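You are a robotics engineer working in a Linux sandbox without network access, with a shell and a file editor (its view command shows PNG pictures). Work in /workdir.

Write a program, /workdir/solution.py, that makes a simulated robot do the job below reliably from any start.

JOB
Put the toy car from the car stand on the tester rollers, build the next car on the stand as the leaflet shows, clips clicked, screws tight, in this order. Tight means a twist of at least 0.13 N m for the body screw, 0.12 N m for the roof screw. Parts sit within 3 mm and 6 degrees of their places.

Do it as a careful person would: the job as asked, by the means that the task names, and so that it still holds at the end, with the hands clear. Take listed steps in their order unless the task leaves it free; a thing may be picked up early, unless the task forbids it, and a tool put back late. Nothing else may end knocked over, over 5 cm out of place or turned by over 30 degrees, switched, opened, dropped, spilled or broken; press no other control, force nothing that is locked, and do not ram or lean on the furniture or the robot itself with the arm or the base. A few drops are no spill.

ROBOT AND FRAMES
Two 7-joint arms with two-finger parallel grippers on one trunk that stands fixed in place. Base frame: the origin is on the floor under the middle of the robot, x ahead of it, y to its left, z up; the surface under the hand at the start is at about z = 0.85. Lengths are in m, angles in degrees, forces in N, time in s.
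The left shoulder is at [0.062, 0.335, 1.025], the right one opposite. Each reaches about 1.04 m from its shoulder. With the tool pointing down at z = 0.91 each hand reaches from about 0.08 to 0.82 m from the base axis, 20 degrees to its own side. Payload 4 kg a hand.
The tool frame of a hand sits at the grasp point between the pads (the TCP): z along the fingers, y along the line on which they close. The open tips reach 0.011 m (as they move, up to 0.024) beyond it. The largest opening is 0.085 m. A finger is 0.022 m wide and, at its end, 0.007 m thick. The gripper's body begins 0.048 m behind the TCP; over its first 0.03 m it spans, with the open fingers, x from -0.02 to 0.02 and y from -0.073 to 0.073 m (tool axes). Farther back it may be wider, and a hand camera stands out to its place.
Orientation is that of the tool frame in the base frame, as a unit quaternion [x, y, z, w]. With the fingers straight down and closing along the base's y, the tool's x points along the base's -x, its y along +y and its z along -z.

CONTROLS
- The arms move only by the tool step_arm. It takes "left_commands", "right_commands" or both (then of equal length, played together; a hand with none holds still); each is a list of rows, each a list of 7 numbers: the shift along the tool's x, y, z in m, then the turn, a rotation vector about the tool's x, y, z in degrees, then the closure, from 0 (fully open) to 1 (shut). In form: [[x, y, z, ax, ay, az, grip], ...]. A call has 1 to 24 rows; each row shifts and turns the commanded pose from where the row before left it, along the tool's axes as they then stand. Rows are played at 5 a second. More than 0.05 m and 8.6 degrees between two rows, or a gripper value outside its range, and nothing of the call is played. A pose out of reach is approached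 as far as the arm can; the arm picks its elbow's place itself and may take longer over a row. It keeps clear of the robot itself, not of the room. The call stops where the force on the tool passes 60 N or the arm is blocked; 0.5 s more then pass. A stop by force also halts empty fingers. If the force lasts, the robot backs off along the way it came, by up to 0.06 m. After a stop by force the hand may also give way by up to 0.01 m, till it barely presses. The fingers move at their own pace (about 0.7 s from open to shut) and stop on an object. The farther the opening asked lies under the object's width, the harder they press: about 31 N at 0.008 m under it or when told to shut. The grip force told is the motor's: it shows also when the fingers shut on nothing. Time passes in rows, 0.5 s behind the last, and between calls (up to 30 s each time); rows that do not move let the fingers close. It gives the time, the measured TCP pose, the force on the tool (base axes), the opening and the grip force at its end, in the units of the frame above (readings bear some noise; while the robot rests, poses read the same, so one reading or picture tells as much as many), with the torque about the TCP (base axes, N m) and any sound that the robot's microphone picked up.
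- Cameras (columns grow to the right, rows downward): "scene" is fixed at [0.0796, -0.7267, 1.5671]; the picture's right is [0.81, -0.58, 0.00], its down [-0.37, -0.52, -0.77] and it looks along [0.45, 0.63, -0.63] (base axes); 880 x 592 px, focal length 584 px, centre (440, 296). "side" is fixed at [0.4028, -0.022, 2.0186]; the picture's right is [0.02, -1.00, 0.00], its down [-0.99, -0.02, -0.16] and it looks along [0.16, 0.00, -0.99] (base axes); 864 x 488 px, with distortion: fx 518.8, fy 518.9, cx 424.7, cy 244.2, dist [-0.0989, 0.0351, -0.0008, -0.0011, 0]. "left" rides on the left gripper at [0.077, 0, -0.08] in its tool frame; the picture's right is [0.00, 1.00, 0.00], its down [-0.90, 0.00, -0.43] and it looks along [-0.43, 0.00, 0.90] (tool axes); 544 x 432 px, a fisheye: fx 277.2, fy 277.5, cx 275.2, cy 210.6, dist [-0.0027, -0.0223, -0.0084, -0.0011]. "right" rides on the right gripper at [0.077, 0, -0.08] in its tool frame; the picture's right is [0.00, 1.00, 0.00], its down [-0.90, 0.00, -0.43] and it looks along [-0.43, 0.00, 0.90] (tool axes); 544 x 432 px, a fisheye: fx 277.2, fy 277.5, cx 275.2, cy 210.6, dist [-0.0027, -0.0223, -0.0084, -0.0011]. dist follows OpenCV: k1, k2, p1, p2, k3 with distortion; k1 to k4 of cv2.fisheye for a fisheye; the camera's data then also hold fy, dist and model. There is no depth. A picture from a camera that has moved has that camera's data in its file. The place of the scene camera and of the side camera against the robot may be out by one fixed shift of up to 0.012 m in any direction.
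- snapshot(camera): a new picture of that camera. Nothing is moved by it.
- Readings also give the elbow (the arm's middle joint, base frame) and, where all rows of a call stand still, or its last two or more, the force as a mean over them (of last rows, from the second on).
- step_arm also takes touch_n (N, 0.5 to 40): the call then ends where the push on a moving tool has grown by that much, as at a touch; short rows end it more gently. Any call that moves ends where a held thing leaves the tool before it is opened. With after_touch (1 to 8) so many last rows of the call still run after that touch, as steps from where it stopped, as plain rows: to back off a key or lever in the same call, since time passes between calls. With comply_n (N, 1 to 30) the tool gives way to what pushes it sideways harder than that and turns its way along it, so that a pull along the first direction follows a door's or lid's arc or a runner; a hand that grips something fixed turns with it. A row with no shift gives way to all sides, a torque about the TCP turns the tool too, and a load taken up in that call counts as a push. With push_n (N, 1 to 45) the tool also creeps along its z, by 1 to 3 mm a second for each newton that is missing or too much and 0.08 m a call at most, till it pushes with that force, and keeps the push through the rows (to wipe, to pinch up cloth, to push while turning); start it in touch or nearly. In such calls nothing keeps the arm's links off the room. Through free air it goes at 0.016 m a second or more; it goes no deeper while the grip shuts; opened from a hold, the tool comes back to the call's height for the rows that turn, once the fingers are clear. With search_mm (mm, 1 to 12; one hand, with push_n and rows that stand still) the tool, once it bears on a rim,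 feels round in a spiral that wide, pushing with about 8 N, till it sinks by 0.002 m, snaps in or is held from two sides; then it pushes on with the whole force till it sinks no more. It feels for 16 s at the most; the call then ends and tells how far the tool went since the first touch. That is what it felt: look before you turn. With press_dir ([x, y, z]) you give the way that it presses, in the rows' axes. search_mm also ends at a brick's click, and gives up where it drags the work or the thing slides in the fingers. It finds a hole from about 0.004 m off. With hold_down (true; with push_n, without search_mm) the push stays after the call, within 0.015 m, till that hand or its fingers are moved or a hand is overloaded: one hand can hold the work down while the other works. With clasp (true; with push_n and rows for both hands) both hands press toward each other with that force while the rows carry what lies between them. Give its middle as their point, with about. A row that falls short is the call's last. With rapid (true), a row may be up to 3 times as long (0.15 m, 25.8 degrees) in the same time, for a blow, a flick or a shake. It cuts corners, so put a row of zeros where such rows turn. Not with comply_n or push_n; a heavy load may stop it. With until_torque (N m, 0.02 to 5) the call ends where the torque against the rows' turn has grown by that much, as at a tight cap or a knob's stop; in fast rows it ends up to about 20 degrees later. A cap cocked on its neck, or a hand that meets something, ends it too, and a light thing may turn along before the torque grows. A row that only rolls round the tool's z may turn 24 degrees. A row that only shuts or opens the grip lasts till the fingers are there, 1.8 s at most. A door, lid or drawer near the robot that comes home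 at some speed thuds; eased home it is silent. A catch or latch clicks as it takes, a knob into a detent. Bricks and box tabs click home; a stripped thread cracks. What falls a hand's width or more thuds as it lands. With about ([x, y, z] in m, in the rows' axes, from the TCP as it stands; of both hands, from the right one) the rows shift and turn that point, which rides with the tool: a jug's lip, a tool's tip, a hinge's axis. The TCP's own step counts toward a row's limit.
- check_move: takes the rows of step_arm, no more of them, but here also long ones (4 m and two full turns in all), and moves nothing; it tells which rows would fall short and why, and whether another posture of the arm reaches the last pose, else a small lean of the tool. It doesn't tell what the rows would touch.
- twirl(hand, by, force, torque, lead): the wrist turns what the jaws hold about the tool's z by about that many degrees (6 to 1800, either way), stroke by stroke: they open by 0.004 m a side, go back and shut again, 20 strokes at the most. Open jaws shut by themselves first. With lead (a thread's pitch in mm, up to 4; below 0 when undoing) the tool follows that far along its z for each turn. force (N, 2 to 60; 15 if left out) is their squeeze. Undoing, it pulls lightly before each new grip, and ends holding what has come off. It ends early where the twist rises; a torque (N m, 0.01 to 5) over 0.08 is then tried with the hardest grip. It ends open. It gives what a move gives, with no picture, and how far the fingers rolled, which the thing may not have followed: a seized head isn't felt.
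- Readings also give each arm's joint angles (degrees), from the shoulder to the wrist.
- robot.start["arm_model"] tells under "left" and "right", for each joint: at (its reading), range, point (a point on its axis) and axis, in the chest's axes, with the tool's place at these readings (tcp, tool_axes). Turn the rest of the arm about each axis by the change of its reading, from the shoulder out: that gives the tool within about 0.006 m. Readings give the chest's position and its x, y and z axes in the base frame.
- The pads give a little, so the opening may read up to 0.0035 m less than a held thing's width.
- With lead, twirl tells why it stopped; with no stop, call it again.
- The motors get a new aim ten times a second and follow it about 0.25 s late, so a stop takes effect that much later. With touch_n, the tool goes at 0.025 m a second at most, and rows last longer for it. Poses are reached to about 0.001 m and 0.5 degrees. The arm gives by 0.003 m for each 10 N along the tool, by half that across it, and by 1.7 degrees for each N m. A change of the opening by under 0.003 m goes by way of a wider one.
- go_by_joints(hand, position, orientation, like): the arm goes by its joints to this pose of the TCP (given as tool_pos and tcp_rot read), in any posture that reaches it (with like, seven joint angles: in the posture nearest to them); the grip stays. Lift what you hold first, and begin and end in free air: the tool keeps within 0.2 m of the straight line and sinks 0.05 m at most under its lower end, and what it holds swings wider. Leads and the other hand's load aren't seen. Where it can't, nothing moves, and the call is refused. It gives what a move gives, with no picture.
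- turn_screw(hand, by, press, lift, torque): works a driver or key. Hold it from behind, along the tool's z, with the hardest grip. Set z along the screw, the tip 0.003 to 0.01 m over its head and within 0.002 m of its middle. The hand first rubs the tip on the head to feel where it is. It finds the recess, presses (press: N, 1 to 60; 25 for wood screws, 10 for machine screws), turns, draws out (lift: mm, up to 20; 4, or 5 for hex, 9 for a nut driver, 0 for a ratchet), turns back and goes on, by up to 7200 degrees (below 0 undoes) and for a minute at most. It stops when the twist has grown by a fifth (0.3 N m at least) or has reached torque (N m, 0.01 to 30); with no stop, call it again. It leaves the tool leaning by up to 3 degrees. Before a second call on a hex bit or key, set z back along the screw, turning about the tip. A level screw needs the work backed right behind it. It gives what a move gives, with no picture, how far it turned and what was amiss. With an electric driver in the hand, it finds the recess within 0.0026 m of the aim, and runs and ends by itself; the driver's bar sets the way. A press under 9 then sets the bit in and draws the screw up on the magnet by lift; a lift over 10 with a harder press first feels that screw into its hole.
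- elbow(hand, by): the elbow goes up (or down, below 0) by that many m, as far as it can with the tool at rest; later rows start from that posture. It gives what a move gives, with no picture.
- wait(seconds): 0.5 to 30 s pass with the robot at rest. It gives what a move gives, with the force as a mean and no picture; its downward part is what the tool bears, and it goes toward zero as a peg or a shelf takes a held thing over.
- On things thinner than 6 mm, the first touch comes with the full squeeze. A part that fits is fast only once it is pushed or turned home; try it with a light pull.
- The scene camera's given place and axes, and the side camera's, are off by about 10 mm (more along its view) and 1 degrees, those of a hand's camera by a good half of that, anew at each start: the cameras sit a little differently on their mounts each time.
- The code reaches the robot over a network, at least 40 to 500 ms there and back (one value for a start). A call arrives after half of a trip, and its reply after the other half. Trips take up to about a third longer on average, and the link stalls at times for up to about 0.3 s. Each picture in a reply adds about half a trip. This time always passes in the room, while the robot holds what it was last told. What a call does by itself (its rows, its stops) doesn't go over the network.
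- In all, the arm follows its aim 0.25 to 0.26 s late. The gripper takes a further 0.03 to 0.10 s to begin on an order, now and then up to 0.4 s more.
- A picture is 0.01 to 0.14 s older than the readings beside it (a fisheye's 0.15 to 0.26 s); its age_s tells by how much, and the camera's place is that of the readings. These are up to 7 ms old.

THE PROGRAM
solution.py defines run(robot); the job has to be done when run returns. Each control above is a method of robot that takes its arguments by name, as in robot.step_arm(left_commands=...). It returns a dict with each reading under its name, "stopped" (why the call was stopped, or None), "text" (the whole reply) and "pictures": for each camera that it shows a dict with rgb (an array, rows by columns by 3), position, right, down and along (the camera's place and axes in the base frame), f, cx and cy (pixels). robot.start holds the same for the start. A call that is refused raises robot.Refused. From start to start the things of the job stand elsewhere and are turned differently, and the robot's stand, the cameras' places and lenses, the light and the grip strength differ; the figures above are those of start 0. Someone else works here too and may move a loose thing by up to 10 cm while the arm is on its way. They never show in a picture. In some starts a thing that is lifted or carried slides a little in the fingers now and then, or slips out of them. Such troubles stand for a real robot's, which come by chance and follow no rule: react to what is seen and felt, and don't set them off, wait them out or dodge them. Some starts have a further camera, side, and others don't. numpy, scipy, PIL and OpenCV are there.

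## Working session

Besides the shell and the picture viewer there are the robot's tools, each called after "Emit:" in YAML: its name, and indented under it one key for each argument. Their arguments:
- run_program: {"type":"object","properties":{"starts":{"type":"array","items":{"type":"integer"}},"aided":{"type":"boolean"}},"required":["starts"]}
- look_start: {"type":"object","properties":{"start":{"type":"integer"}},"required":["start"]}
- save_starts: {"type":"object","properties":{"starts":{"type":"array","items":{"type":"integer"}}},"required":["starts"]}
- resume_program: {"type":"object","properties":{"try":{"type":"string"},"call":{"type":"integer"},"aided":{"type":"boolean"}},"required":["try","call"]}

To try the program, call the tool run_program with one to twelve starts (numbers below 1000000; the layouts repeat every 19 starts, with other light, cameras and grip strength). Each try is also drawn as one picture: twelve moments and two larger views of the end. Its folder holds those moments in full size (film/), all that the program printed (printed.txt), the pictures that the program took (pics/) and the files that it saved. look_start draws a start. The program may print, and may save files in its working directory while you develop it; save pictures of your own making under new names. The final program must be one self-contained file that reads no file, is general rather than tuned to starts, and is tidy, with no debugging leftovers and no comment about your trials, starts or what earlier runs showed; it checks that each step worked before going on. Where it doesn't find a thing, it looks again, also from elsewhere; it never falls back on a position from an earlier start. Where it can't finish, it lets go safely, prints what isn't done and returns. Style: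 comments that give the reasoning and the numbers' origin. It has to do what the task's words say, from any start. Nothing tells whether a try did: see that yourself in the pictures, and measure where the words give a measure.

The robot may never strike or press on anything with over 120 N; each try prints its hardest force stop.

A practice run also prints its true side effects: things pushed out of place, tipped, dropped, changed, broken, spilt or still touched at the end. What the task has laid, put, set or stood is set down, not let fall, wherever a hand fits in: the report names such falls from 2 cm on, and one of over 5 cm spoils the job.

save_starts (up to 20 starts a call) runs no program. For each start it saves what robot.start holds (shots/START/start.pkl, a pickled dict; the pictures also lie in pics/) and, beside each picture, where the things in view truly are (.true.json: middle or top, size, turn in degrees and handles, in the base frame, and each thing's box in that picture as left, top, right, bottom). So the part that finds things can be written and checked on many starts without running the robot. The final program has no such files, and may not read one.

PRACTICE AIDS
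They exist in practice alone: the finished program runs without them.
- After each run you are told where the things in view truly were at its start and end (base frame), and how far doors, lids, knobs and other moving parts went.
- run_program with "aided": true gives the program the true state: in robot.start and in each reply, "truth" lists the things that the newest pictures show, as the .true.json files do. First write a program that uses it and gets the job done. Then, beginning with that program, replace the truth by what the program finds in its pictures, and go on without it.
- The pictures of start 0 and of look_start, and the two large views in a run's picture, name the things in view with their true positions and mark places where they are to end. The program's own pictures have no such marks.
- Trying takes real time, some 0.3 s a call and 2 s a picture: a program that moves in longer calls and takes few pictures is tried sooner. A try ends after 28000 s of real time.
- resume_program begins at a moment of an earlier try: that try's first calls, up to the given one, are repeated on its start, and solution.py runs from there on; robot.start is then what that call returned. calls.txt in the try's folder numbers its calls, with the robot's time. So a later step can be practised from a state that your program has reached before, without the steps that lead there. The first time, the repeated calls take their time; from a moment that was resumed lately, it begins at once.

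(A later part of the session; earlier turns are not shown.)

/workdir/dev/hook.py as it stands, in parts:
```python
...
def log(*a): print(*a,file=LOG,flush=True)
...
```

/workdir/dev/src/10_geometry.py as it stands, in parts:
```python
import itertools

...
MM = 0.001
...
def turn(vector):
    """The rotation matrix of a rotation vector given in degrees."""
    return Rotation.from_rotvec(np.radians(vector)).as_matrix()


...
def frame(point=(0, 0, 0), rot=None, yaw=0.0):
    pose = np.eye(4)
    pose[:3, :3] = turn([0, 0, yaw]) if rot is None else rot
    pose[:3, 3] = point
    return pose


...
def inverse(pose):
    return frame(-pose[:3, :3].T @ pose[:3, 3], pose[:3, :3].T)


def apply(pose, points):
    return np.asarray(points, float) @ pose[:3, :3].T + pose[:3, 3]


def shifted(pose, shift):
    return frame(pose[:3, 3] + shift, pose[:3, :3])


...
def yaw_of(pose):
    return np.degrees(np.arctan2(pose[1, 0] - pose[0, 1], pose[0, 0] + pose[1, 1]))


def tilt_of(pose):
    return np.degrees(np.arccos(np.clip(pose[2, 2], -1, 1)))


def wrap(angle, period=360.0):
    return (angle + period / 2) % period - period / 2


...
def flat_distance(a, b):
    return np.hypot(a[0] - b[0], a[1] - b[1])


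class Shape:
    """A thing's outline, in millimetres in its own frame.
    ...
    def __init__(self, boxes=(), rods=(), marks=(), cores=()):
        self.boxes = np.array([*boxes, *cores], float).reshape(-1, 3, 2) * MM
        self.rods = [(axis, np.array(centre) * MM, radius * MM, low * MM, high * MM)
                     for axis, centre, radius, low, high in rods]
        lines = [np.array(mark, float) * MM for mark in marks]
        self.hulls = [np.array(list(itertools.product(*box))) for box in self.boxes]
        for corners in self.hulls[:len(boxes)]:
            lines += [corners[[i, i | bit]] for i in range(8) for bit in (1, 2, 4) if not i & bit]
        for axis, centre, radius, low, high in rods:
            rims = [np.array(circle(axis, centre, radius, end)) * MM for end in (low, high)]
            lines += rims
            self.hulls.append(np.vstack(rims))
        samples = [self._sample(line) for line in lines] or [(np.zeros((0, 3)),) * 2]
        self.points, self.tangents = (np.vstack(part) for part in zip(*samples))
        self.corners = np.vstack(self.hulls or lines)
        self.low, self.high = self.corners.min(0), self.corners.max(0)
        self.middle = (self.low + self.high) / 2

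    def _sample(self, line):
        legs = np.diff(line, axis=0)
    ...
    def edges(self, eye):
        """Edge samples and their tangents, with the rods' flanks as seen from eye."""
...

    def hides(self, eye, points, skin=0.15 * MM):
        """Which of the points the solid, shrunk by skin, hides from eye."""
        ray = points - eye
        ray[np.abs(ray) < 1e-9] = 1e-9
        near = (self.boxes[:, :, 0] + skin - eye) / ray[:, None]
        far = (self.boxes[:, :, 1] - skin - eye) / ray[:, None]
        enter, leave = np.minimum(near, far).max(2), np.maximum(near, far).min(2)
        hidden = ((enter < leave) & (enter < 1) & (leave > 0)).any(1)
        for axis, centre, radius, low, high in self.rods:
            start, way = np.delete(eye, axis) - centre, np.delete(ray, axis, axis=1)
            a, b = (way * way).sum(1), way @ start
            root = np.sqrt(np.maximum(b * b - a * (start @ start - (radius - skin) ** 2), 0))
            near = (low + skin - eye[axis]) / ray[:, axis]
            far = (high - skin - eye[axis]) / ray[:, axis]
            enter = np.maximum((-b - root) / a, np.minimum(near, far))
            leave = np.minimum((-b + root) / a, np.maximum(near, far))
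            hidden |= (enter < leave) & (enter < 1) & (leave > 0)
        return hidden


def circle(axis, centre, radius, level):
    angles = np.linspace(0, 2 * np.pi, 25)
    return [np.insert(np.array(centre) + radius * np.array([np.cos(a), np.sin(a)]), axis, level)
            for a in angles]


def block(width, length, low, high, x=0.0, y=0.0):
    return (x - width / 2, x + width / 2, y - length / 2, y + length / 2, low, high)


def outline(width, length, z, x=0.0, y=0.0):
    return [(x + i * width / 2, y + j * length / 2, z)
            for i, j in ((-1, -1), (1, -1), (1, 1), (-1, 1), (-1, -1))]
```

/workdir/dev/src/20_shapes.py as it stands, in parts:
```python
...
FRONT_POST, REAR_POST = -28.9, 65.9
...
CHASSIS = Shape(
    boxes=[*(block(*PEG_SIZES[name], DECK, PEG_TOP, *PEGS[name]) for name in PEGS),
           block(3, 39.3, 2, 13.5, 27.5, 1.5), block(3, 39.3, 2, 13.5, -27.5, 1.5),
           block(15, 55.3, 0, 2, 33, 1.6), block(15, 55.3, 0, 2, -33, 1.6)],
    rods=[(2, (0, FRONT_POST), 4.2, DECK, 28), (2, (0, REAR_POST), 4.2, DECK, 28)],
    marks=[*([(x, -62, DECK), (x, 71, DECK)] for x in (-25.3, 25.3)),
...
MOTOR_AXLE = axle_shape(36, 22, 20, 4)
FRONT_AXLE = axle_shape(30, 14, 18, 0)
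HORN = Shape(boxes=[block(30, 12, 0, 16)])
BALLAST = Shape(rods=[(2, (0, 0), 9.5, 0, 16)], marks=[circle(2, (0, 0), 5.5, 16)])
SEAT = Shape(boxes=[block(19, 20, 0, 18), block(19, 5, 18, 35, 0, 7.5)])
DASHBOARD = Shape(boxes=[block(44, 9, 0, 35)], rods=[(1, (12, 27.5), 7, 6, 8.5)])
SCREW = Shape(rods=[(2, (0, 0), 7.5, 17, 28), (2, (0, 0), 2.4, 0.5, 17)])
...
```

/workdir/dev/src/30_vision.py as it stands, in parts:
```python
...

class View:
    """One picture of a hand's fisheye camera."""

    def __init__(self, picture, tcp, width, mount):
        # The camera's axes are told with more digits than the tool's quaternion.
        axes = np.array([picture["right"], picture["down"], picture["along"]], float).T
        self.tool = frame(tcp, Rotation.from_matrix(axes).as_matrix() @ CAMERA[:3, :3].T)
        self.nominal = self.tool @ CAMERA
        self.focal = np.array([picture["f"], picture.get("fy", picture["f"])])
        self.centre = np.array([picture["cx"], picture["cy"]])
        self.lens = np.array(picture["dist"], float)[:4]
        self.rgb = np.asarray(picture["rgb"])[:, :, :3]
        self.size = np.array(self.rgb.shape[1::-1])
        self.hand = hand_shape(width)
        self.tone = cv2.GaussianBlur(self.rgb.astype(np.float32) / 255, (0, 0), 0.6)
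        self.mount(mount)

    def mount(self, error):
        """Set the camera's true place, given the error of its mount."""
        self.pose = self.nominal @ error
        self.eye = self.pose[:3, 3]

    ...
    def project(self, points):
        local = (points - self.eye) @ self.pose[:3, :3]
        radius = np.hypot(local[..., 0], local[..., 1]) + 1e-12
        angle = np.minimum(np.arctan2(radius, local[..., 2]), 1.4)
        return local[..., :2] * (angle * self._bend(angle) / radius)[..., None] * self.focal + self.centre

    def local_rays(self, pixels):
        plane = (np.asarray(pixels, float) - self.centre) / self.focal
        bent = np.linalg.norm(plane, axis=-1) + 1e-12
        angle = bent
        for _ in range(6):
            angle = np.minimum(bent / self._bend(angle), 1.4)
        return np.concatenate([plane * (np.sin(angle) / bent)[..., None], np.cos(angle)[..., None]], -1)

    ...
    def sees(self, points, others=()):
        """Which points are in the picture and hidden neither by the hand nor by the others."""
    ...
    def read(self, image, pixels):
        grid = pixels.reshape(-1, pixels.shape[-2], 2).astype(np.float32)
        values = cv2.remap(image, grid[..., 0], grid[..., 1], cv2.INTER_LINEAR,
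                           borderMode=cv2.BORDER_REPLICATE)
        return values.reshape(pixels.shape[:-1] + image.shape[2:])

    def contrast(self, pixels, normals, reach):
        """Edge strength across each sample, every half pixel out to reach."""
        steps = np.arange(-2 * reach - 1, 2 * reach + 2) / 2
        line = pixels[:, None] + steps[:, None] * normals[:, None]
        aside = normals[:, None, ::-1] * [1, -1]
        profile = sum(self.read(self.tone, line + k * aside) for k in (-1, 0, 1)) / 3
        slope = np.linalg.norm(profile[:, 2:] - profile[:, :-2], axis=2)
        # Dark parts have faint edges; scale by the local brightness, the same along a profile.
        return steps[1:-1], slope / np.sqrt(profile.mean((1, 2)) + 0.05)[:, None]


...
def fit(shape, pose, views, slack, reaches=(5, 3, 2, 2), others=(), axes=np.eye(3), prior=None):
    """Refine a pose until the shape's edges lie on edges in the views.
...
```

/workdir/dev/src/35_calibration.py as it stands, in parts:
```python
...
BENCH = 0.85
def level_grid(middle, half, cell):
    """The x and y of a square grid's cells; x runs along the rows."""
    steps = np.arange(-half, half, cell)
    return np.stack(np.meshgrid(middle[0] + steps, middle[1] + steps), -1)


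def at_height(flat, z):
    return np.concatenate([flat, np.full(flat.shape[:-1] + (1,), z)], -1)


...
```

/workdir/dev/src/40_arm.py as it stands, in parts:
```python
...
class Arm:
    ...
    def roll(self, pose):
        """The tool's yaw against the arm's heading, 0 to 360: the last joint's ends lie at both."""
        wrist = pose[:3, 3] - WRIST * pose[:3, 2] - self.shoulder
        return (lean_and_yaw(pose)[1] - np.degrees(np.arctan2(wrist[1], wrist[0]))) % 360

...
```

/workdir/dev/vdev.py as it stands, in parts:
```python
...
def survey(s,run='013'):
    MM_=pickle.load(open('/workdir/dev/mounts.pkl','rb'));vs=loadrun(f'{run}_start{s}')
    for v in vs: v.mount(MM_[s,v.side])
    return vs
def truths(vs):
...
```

View /workdir/dev/a.png

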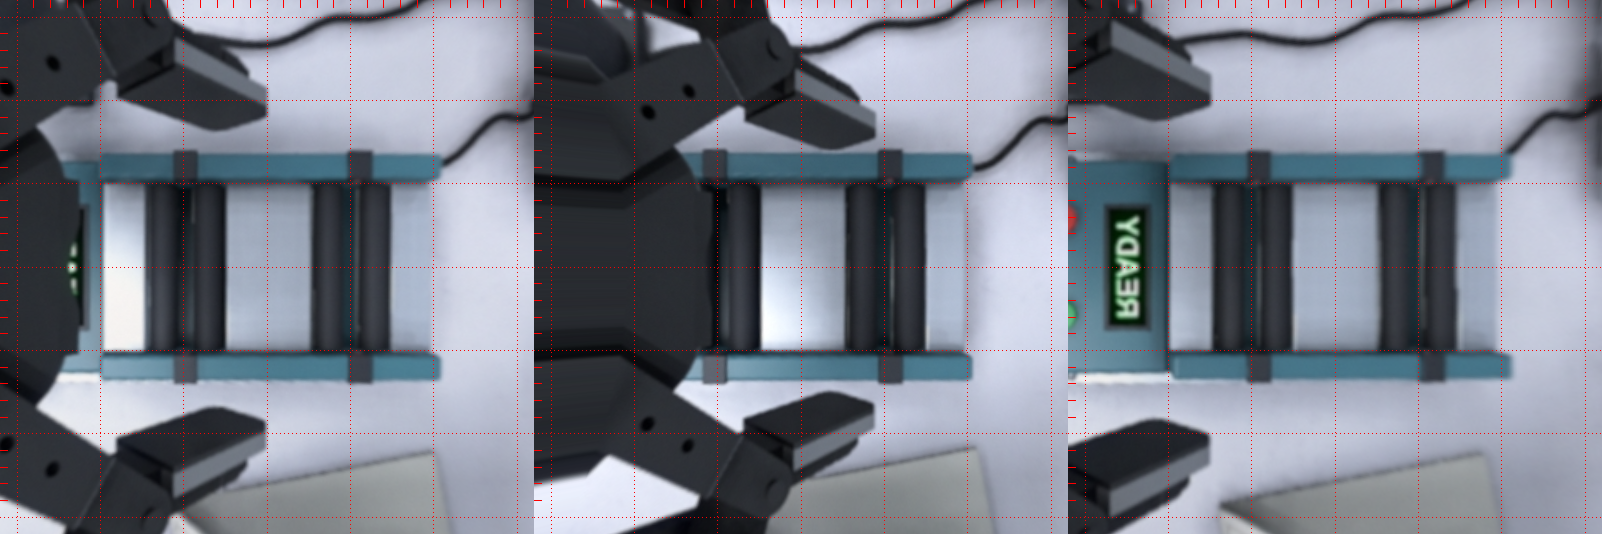

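```bash
cd /workdir; python3 - <<'EOF'
p='/workdir/dev/src/10_geometry.py';s=open(p).read()
s=s.replace('''        self.middle = (self.low + self.high) / 2
''','''        self.middle = (self.low + self.high) / 2
        self.radius = np.linalg.norm(self.high - self.low) / 2
''')
s=s.replace('''    def hides(self, eye''','''    def distance(self, points):
        """From each point to the solid; below 0 inside it."""
        gaps = [np.maximum(box[:, 0] - points, points - box[:, 1]) for box in self.boxes]
        for axis, centre, radius, low, high in self.rods:
            across = np.linalg.norm(np.delete(points, axis, axis=1) - centre, axis=1) - radius
            gaps.append(np.stack([across, np.maximum(low - points[:, axis], points[:, axis] - high)], 1))
        return np.min([np.linalg.norm(np.maximum(gap, 0), axis=1) + np.minimum(gap.max(1), 0) for gap in gaps], 0)

    def filling(self, step, inset=0.0):
        """Points that fill the solid, at most step apart, out to inset under its surface."""
        def spaced(low, high):
            margin = min(inset, (high - low) / 3)
            return np.linspace(low + margin, high - margin, int(np.ceil((high - low) / step)) + 1)

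        points = [point for box in self.boxes for point in itertools.product(*(spaced(*side) for side in box))]
        for axis, centre, radius, low, high in self.rods:
            angles = np.linspace(0, 2 * np.pi, max(4, int(2 * np.pi * radius / step)), endpoint=False)
            ring = centre + max(radius - inset, 0) * np.stack([np.cos(angles), np.sin(angles)], 1)
            points += [np.insert(spot, axis, level) for spot in ring for level in spaced(low, high)]
        return np.array(points)

    def hides(self, eye''')
s=s.replace('''def outline(''','''def lifted(marks, y, z):
    return [np.array(mark) + (0, y, z) for mark in marks]


def outline(''')
open(p,'w').write(s)

p='/workdir/dev/src/20_shapes.py';s=open(p).read()
s=s[:s.index('ROOF = ')]+'''
ROOF_MARKS = [*([(x, -15, 7), (x, 15, 7)] for x in (-28.3, 28.3)),
              *([(-21, y, 7), (21, y, 7)] for y in (-22.6, 22.6)),
              *([(-14, y - 6.5, 7), (0, y, 7), (14, y - 6.5, 7)] for y in (-7.7, -4.9)),
              circle(2, (0, 6.4), 3.3, 7)]
ROOF = Shape(marks=ROOF_MARKS, cores=[block(56.6, 45, 4.5, 7), block(56.6, 30, 0, 7)])

# The body is rounded, so only its windows, cabin roof and screw holes give true edges.
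BOSS_TOP, CABIN_TOP = 37.5, 51.0
ROOF_PLACE = (0, 18.2, 47.0)
BODY_MARKS = [[(-24, -18, 36.6), (24, -18, 36.6)], [(-24, 50.6, 37), (24, 50.6, 37)],
              *(circle(2, (0, y), 3.3, BOSS_TOP) for y in (FRONT_POST, REAR_POST))]
BODY_CORES = [block(80, 130, 0, 24), block(56, 162, 0, 20), block(58, 130, 24, 35.5, 0, 6),
              block(51, 45.5, 36, CABIN_TOP, 0, 15.9)]
BODY = Shape(marks=[*BODY_MARKS, outline(51, 45.5, CABIN_TOP, 0, 15.9), circle(2, (0, 24.6), 3.3, CABIN_TOP)],
             cores=BODY_CORES)
CAR = Shape(marks=[*BODY_MARKS[:2], *lifted(ROOF_MARKS[:-1], *ROOF_PLACE[1:])],
            cores=[*BODY_CORES, block(56.6, 45, 48, 54, 0, ROOF_PLACE[1])])

# The tester's frame lies on the bench, with its control box toward -y.
ROLLER_TOP = 49.0
TESTER_WALLS = [block(14, 194, 0, 61, x) for x in (-57.5, 57.5)]
TESTER_BOX = block(126, 80, 0, 35, 0, -140)
TESTER = Shape(marks=[*(outline(14, 194, 61, x) for x in (-57.5, 57.5)),
                      *([(-48, y, 45), (48, y, 45)] for y in (-73, -25.5, 25.5, 73))],
               cores=[*TESTER_WALLS, TESTER_BOX])
DRIVER = Shape(rods=[(2, (0, 0), 18, 60, 190)])
'''
open(p,'w').write(s)

p='/workdir/dev/src/30_vision.py';s=open(p).read()
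s=s.replace('''class View:''','''# Hue in degrees, saturation and value, each from low to high, once the light's cast is taken out.
COLOURS = {"red": ((-10, 8), (0.33, 1), (0.3, 2)),
           "brown": ((9, 24), (0.3, 0.65), (0.08, 0.8)),
           "orange": ((15, 28), (0.5, 1), (0.3, 2)),
           "tan": ((33, 50), (0.18, 0.37), (0.15, 2)),
           "yellow": ((41, 60), (0.45, 1), (0.3, 2)),
           "green": ((128, 155), (0.33, 0.7), (0.15, 2)),
           "teal": ((175, 202), (0.28, 0.6), (0.15, 0.75)),
           "blue": ((199, 222), (0.52, 1), (0.25, 2)),
           "dark": ((-360, 360), (0, 0.3), (0, 0.33)),
           "grey": ((-360, 360), (0, 0.19), (0, 2))}


class View:''')
s=s.replace('''        self.mount(mount)

''','''        self.maps = {}
        self.mount(mount)

''',1)
s=s.replace('''    def contrast(self''','''    @functools.cached_property
    def clear(self):
        """1 where a pixel shows the room, 0 where it shows the hand or lies outside the image circle."""
        pixels = np.stack(np.meshgrid(*(np.arange(4, side, 8) for side in self.size)), -1)
        points = apply(self.pose, 0.2 * self.local_rays(pixels)).reshape(-1, 3)
        seen = cv2.erode(self.sees(points).reshape(pixels.shape[:2]).astype(np.float32), np.ones((3, 3)))
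        return cv2.resize(seen, tuple(self.size))

    @functools.cached_property
    def hsv(self):
        # Most of what is in view is grey or white, which gives the cast. Burnt-out white has none.
        brightest, dimmest = self.tone.max(2), self.tone.min(2)
        grey = self.tone[(brightest > 0.25) & (brightest < 0.95) & (dimmest > 0.75 * brightest)]
        cast = np.median(grey / grey.mean(1, keepdims=True), 0) if len(grey) else np.ones(3)
        share = np.clip((1 - dimmest) / 0.2, 0, 1)[..., None]
        hsv = cv2.cvtColor((self.tone / cast ** share).astype(np.float32), cv2.COLOR_RGB2HSV)
        hsv[..., 0] = wrap(hsv[..., 0] - 120) + 120
        return hsv

    def likeness(self, colour):
        """How well each pixel has the colour, 0 to 1."""
        if colour not in self.maps:
            low, high = np.array(COLOURS[colour], np.float32).T
            inside = np.minimum(self.hsv - low, high - self.hsv) / np.float32([6, 0.08, 0.12])
            likeness = np.clip(inside + 1, 0, 1).prod(2)
            if colour == "grey":
                # Grey and white things show only by being lighter or darker than their ground.
                shade = cv2.cvtColor(self.rgb, cv2.COLOR_RGB2GRAY)
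                ratio = (shade + np.float32(20)) / (cv2.medianBlur(shade, 51) + np.float32(20))
                likeness *= cv2.dilate(np.clip(np.abs(np.log(ratio)) / 0.2, 0, 1), np.ones((2, 2)))
            self.maps[colour] = likeness
        return self.maps[colour]

    def contrast(self''')
open(p,'w').write(s)
s=open('/workdir/dev/src/10_geometry.py').read().replace('import itertools','import functools\nimport itertools')
open('/workdir/dev/src/10_geometry.py','w').write(s)
EOF
cat > dev/src/37_finding.py <<'EOF'


# ----------------------------------------------------------------------------
# Finding a thing: where its colour shows from all sides, how it would have to
# lie to fill that space, and whether its edges are there.
# ----------------------------------------------------------------------------

def consensus(views, colour, points):
    """How well the views agree that the points have the colour, 0 to 1."""
    total, weight = 0.0, 0.4  # so that one far view alone cannot be sure
    for view in views:
        pixels = view.project(points)
        trust = view.read(view.clear, pixels) * 0.25 / np.linalg.norm(points - view.eye, axis=-1)
        total, weight = total + trust * view.read(view.likeness(colour), pixels), weight + trust
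    return total / weight


def best_views(views, point, count):
    """The nearest views that show the point."""
    showing = [view for view in views if view.read(view.clear, view.project(point[None])) > 0.5]
    return sorted(showing, key=lambda view: np.linalg.norm(view.eye - point))[:count]


def blobs(kind, views, middle, reach):
    """Places within reach of middle where a patch of the kind's colour and size stands out."""
    size = np.sqrt(np.prod(np.ptp(kind.skin, axis=0)[:2]) + (10 * MM) ** 2)
    cell = size / 6
    grid = level_grid(middle, reach, cell)
    heights = BENCH + np.linspace(*kind.levels, 3) * MM + kind.skin[:, 2].mean()
    agreed = np.max([consensus(views, kind.colour, at_height(grid, z)) for z in heights], 0).astype(np.float32)
    response = cv2.GaussianBlur(agreed, (0, 0), 1.6) - 0.6 * cv2.GaussianBlur(agreed, (0, 0), 7)
    peaks = (response == cv2.dilate(response, np.ones((5, 5)))) & (response > 0.12)
    return grid[peaks][np.argsort(-response[peaks])]


def attitudes(kind, views, spot, rests):
    """The poses near a spot that best fill the space of the kind's colour, best first."""
    radius = np.linalg.norm(kind.skin - kind.shape.middle, axis=1).max()
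    cell = max(1.5 * MM, radius / 24)
    play = np.arange(-8, 9) if radius > 0.04 else np.arange(-5, 6)
    half = cell * (np.ceil(radius / cell) + play[-1] + 1)
    flat = level_grid(spot, half, cell)
    floor = BENCH + kind.levels[0] * MM
    lifts = np.arange(int(np.ceil(np.ptp(kind.levels) * MM / cell)) + 1)
    top = max(apply(rest, kind.skin)[:, 2].max() for rest in rests)
    space = np.array([consensus(views, kind.colour, at_height(flat, floor + k * cell))
                      for k in range(int(top / cell) + len(lifts) + 2)])
    shifts = np.array(list(itertools.product(play, play, lifts)))
    strides = np.array([1, space.shape[2], space.shape[1] * space.shape[2]])
    found = []
    for rest in rests:
        round_about_z = kind.round and abs(rest[2, 2]) > 0.99
        scores, poses = [], []
        for yaw in [0] if round_about_z else np.arange(0, 360, 5 if radius > 0.04 else 10):
            pose = frame(yaw=yaw) @ rest
            cells = np.round((apply(pose, kind.skin) + (half, half, 0)) / cell).astype(int)
            filled = space.ravel()[(shifts @ strides)[:, None] + cells @ strides].mean(1)
            scores.append(filled.max())
            poses.append(shifted(pose, np.array([*spot, floor]) + cell * shifts[filled.argmax()]))
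        scores = np.array(scores)
        summits = (scores >= np.roll(scores, 1)) & (scores >= np.roll(scores, -1))
        found += [(scores[k], poses[k]) for k in np.flatnonzero(summits)]
    return sorted(found, key=lambda entry: -entry[0])


def likely(kind, pose, views, quality):
    """One figure for a fitted pose, 0 to 1: its edges and its colour both have to be there."""
    return quality * np.sqrt(consensus(views, kind.colour, apply(pose, kind.skin)).mean())


def find(kind, views, middle, reach, rests, others=()):
    """Poses of things of this kind with their scores, best first. others are known (shape, pose)."""
    found = []
    spots = [spot for spot in blobs(kind, views, middle, reach)
             if all(shape.distance(apply(inverse(pose), [[*spot, apply(pose, shape.middle)[2]]]))[0] > 3 * MM
                    for shape, pose in others)]
    for spot in spots[:24 if kind.colour == "grey" else 6]:
        near = best_views(views, np.array([*spot, BENCH + np.mean(kind.levels) * MM + kind.shape.middle[2]]), 5)
        if len(near) < 2:
            continue
        beside = [(shape, pose) for shape, pose in others if flat_distance(pose[:3, 3], spot) < shape.radius + 0.06]
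        guesses = attitudes(kind, near, spot, rests)
        results = []
        for filled, pose in guesses[:4 + len(rests)]:
            if filled > max(0.25, 0.8 * guesses[0][0]):
                reaches = (8, 5, 4, 3, 2, 2) if kind.shape.radius > 0.04 else (4, 3, 2, 2)
                pose, quality = fit(kind.shape, pose, near, (5, 5, 4, kind.tilt, kind.tilt, 10), reaches, beside)
                results.append((likely(kind, pose, near, quality), pose))
        if results:
            found.append(max(results, key=lambda entry: entry[0]))
    distinct = []
    for score, pose in sorted(found, key=lambda entry: -entry[0]):
        centre = apply(pose, kind.shape.middle)
        if all(flat_distance(centre, apply(other, kind.shape.middle)) > 12 * MM for _, other in distinct):
            distinct.append((score, pose))
    return distinct
EOF
cat > dev/t2.py <<'EOF'
exec(open('/workdir/dev/vdev.py').read())
import time
class K:
    def __init__(s,shape,colour,levels=(0,5),skin=None,tilt=0.1,round=False):
        s.shape,s.colour,s.levels,s.tilt,s.round=shape,colour,levels,tilt,round
        sk=skin or shape;s.skin=sk.filling(max(sk.radius/3.5,0.005),1.5*MM)
def rest(shape,*vec):
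    R=turn(vec or (0,0,0));c=shape.corners@R.T;m=R@shape.middle;return frame([-m[0],-m[1],-c[:,2].min()],R)
KS={'body shell':K(BODY,'blue',(0,8)),'toy car':K(CAR,'blue',(34,46)),'roof panel':K(ROOF,'red',(0,18)),'motor axle':K(MOTOR_AXLE,'orange',(12,22),Shape(boxes=[block(36,22,0,20)])),
 'horn unit':K(HORN,'green'),'bucket seat':K(SEAT,'tan'),'dashboard':K(DASHBOARD,'brown',skin=Shape(boxes=[block(44,9,0,35)])),'body screw':K(SCREW,'yellow',round=True,skin=Shape(rods=[(2,(0,0),7.5,17,28)])),
 'chassis':K(CHASSIS,'dark',(0,16),tilt=5),'front axle':K(FRONT_AXLE,'grey',(12,22)),'ballast weight':K(BALLAST,'grey',round=True),'roof screw':K(SCREW,'grey',round=True,skin=Shape(rods=[(2,(0,0),7.5,17,28)]))}
if __name__=='__main__':
  for s in map(int,sys.argv[1:]):
    V=survey(s);tr=truths(V);others=[];print('== start',s)
    for n,k in KS.items():
        t=time.time();r0=rest(k.shape) if 'axle' not in n else frame([0,0,0]);f=find(k,V,(0.5,-0.05),0.5,[r0],others);c=len(tr[n]);o=''
        for sc,T in f[:c+1]:
            E=min((inverse(G)@T for G in tr[n]),key=lambda E:np.linalg.norm(E[:3,3]))
            o+=f' | {sc:.2f} '+(f'e{np.round(E[:3,3]*1000,1)} y{yaw_of(E):.0f} t{tilt_of(T):.0f}' if np.linalg.norm(E[:3,3])<0.015 else f'@{np.round(T[:3,3]*1000)}')
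        print(f'{n:15s}{time.time()-t:4.1f}s',o);others+=[(k.shape,T) for _,T in f[:c]]
EOF
python3 dev/t2.py 19 22
```

```text
== start 19
body shell      1.9s  | 0.58 e[-0.3 -0.7  0.5] y-0 t0 | 0.16 @[647. 194. 856.]
toy car         0.7s  | 0.19 @[617. 165. 883.] | 0.00 @[ 774. -521.  899.]
roof panel      0.7s  | 0.67 e[-0.4  0.2 -0.6] y-0 t0
motor axle      1.7s  | 0.54 e[-0.3 -0.3  0.9] y-0 t0 | 0.16 @[ 395. -320.  868.]
horn unit       1.7s  | 0.60 e[-0.1  0.6  0.1] y-178 t0 | 0.38 @[ 573. -215.  850.]
bucket seat     2.0s  | 0.50 e[ 0.1  0.7 -0.4] y2 t0 | 0.36 e[-0.1 -1.1  0.6] y-1 t0 | 0.12 @[  49. -396.  857.]
dashboard       1.3s  | 0.62 e[-0.1 -2.4 -0.2] y-179 t0
body screw      1.5s  | 0.78 e[ 0.2 -0.1 -1. ] y-29 t0 | 0.70 e[-0.4 -0.1 -1.3] y125 t0 | 0.16 @[602.  20. 857.]
chassis         6.2s  | 0.20 @[ 697. -271.  858.] | 0.20 @[386. -10. 854.]
front axle     11.6s  | 0.48 e[-0.  -0.5  0.3] y-1 t0 | 0.28 @[ 338. -366.  856.]
ballast weight  2.3s  | 0.37 @[536. -14. 849.] | 0.28 @[ 338. -385.  854.]
roof screw      3.2s  | 0.34 @[ 345. -221.  849.] | 0.33 @[ 340. -392.  849.]
== start 22
body shell      2.1s  | 0.57 e[-0.1 -0.6  0.9] y0 t0 | 0.42 @[ 861. -533.  864.]
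toy car         0.8s  | 0.32 @[ 781. -489.  893.] | 0.27 e[  2.5 -11.3   0.5] y-0 t0
roof panel      0.7s  | 0.77 e[-0.2  0.4  0.2] y0 t0
motor axle      1.8s  | 0.62 e[0.1 0.1 0.5] y0 t0 | 0.15 @[420. -83. 870.]
horn unit       1.6s  | 0.66 e[ 0.5 -0.   0.3] y-180 t0 | 0.36 @[ 591. -115.  855.]
bucket seat     2.0s  | 0.63 @[  49. -267.  858.] | 0.63 e[ 0.1  0.4 -0.7] y-0 t0 | 0.53 @[ 40. 255. 856.]
dashboard       1.5s  | 0.67 e[ 0.1 -1.5  0.2] y-0 t0
body screw      1.6s  | 0.75 e[ 0.2 -0.3 -0.5] y108 t0 | 0.75 e[-0.3 -0.4 -0.6] y-0 t0 | 0.18 @[608.  94. 853.]
chassis         5.9s  | 0.45 e[ 0.3  1.7 -0.4] y179 t3 | 0.41 @[103. -44. 864.]
front axle     12.9s  | 0.32 @[ 622. -254.  869.] | 0.30 @[ 613. -317.  860.]
ballast weight  2.1s  | 0.55 @[420. 211. 851.] | 0.35 @[530.  -4. 855.]
roof screw      3.7s  | 0.65 e[ 0.1 -0.  -0.7] y85 t0 | 0.32 @[421. 145. 855.]
```

```bash
cd /workdir; wc -l dev/src/* dev/*.py
```

```text
  183 dev/src/10_geometry.py
   70 dev/src/20_shapes.py
  212 dev/src/30_vision.py
   65 dev/src/35_calibration.py
   96 dev/src/37_finding.py
  169 dev/src/40_arm.py
   45 dev/ba.py
   57 dev/camlib.py
   83 dev/e1.py
   15 dev/e1_old012.py
   27 dev/hook.py
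   47 dev/lib0.py
  109 dev/lib1.py
   19 dev/sheet.py
   17 dev/t1.py
   20 dev/t2.py
   16 dev/truth.py
   53 dev/vdev.py
   40 dev/x0.py
   14 dev/x1.py
 1357 total
```

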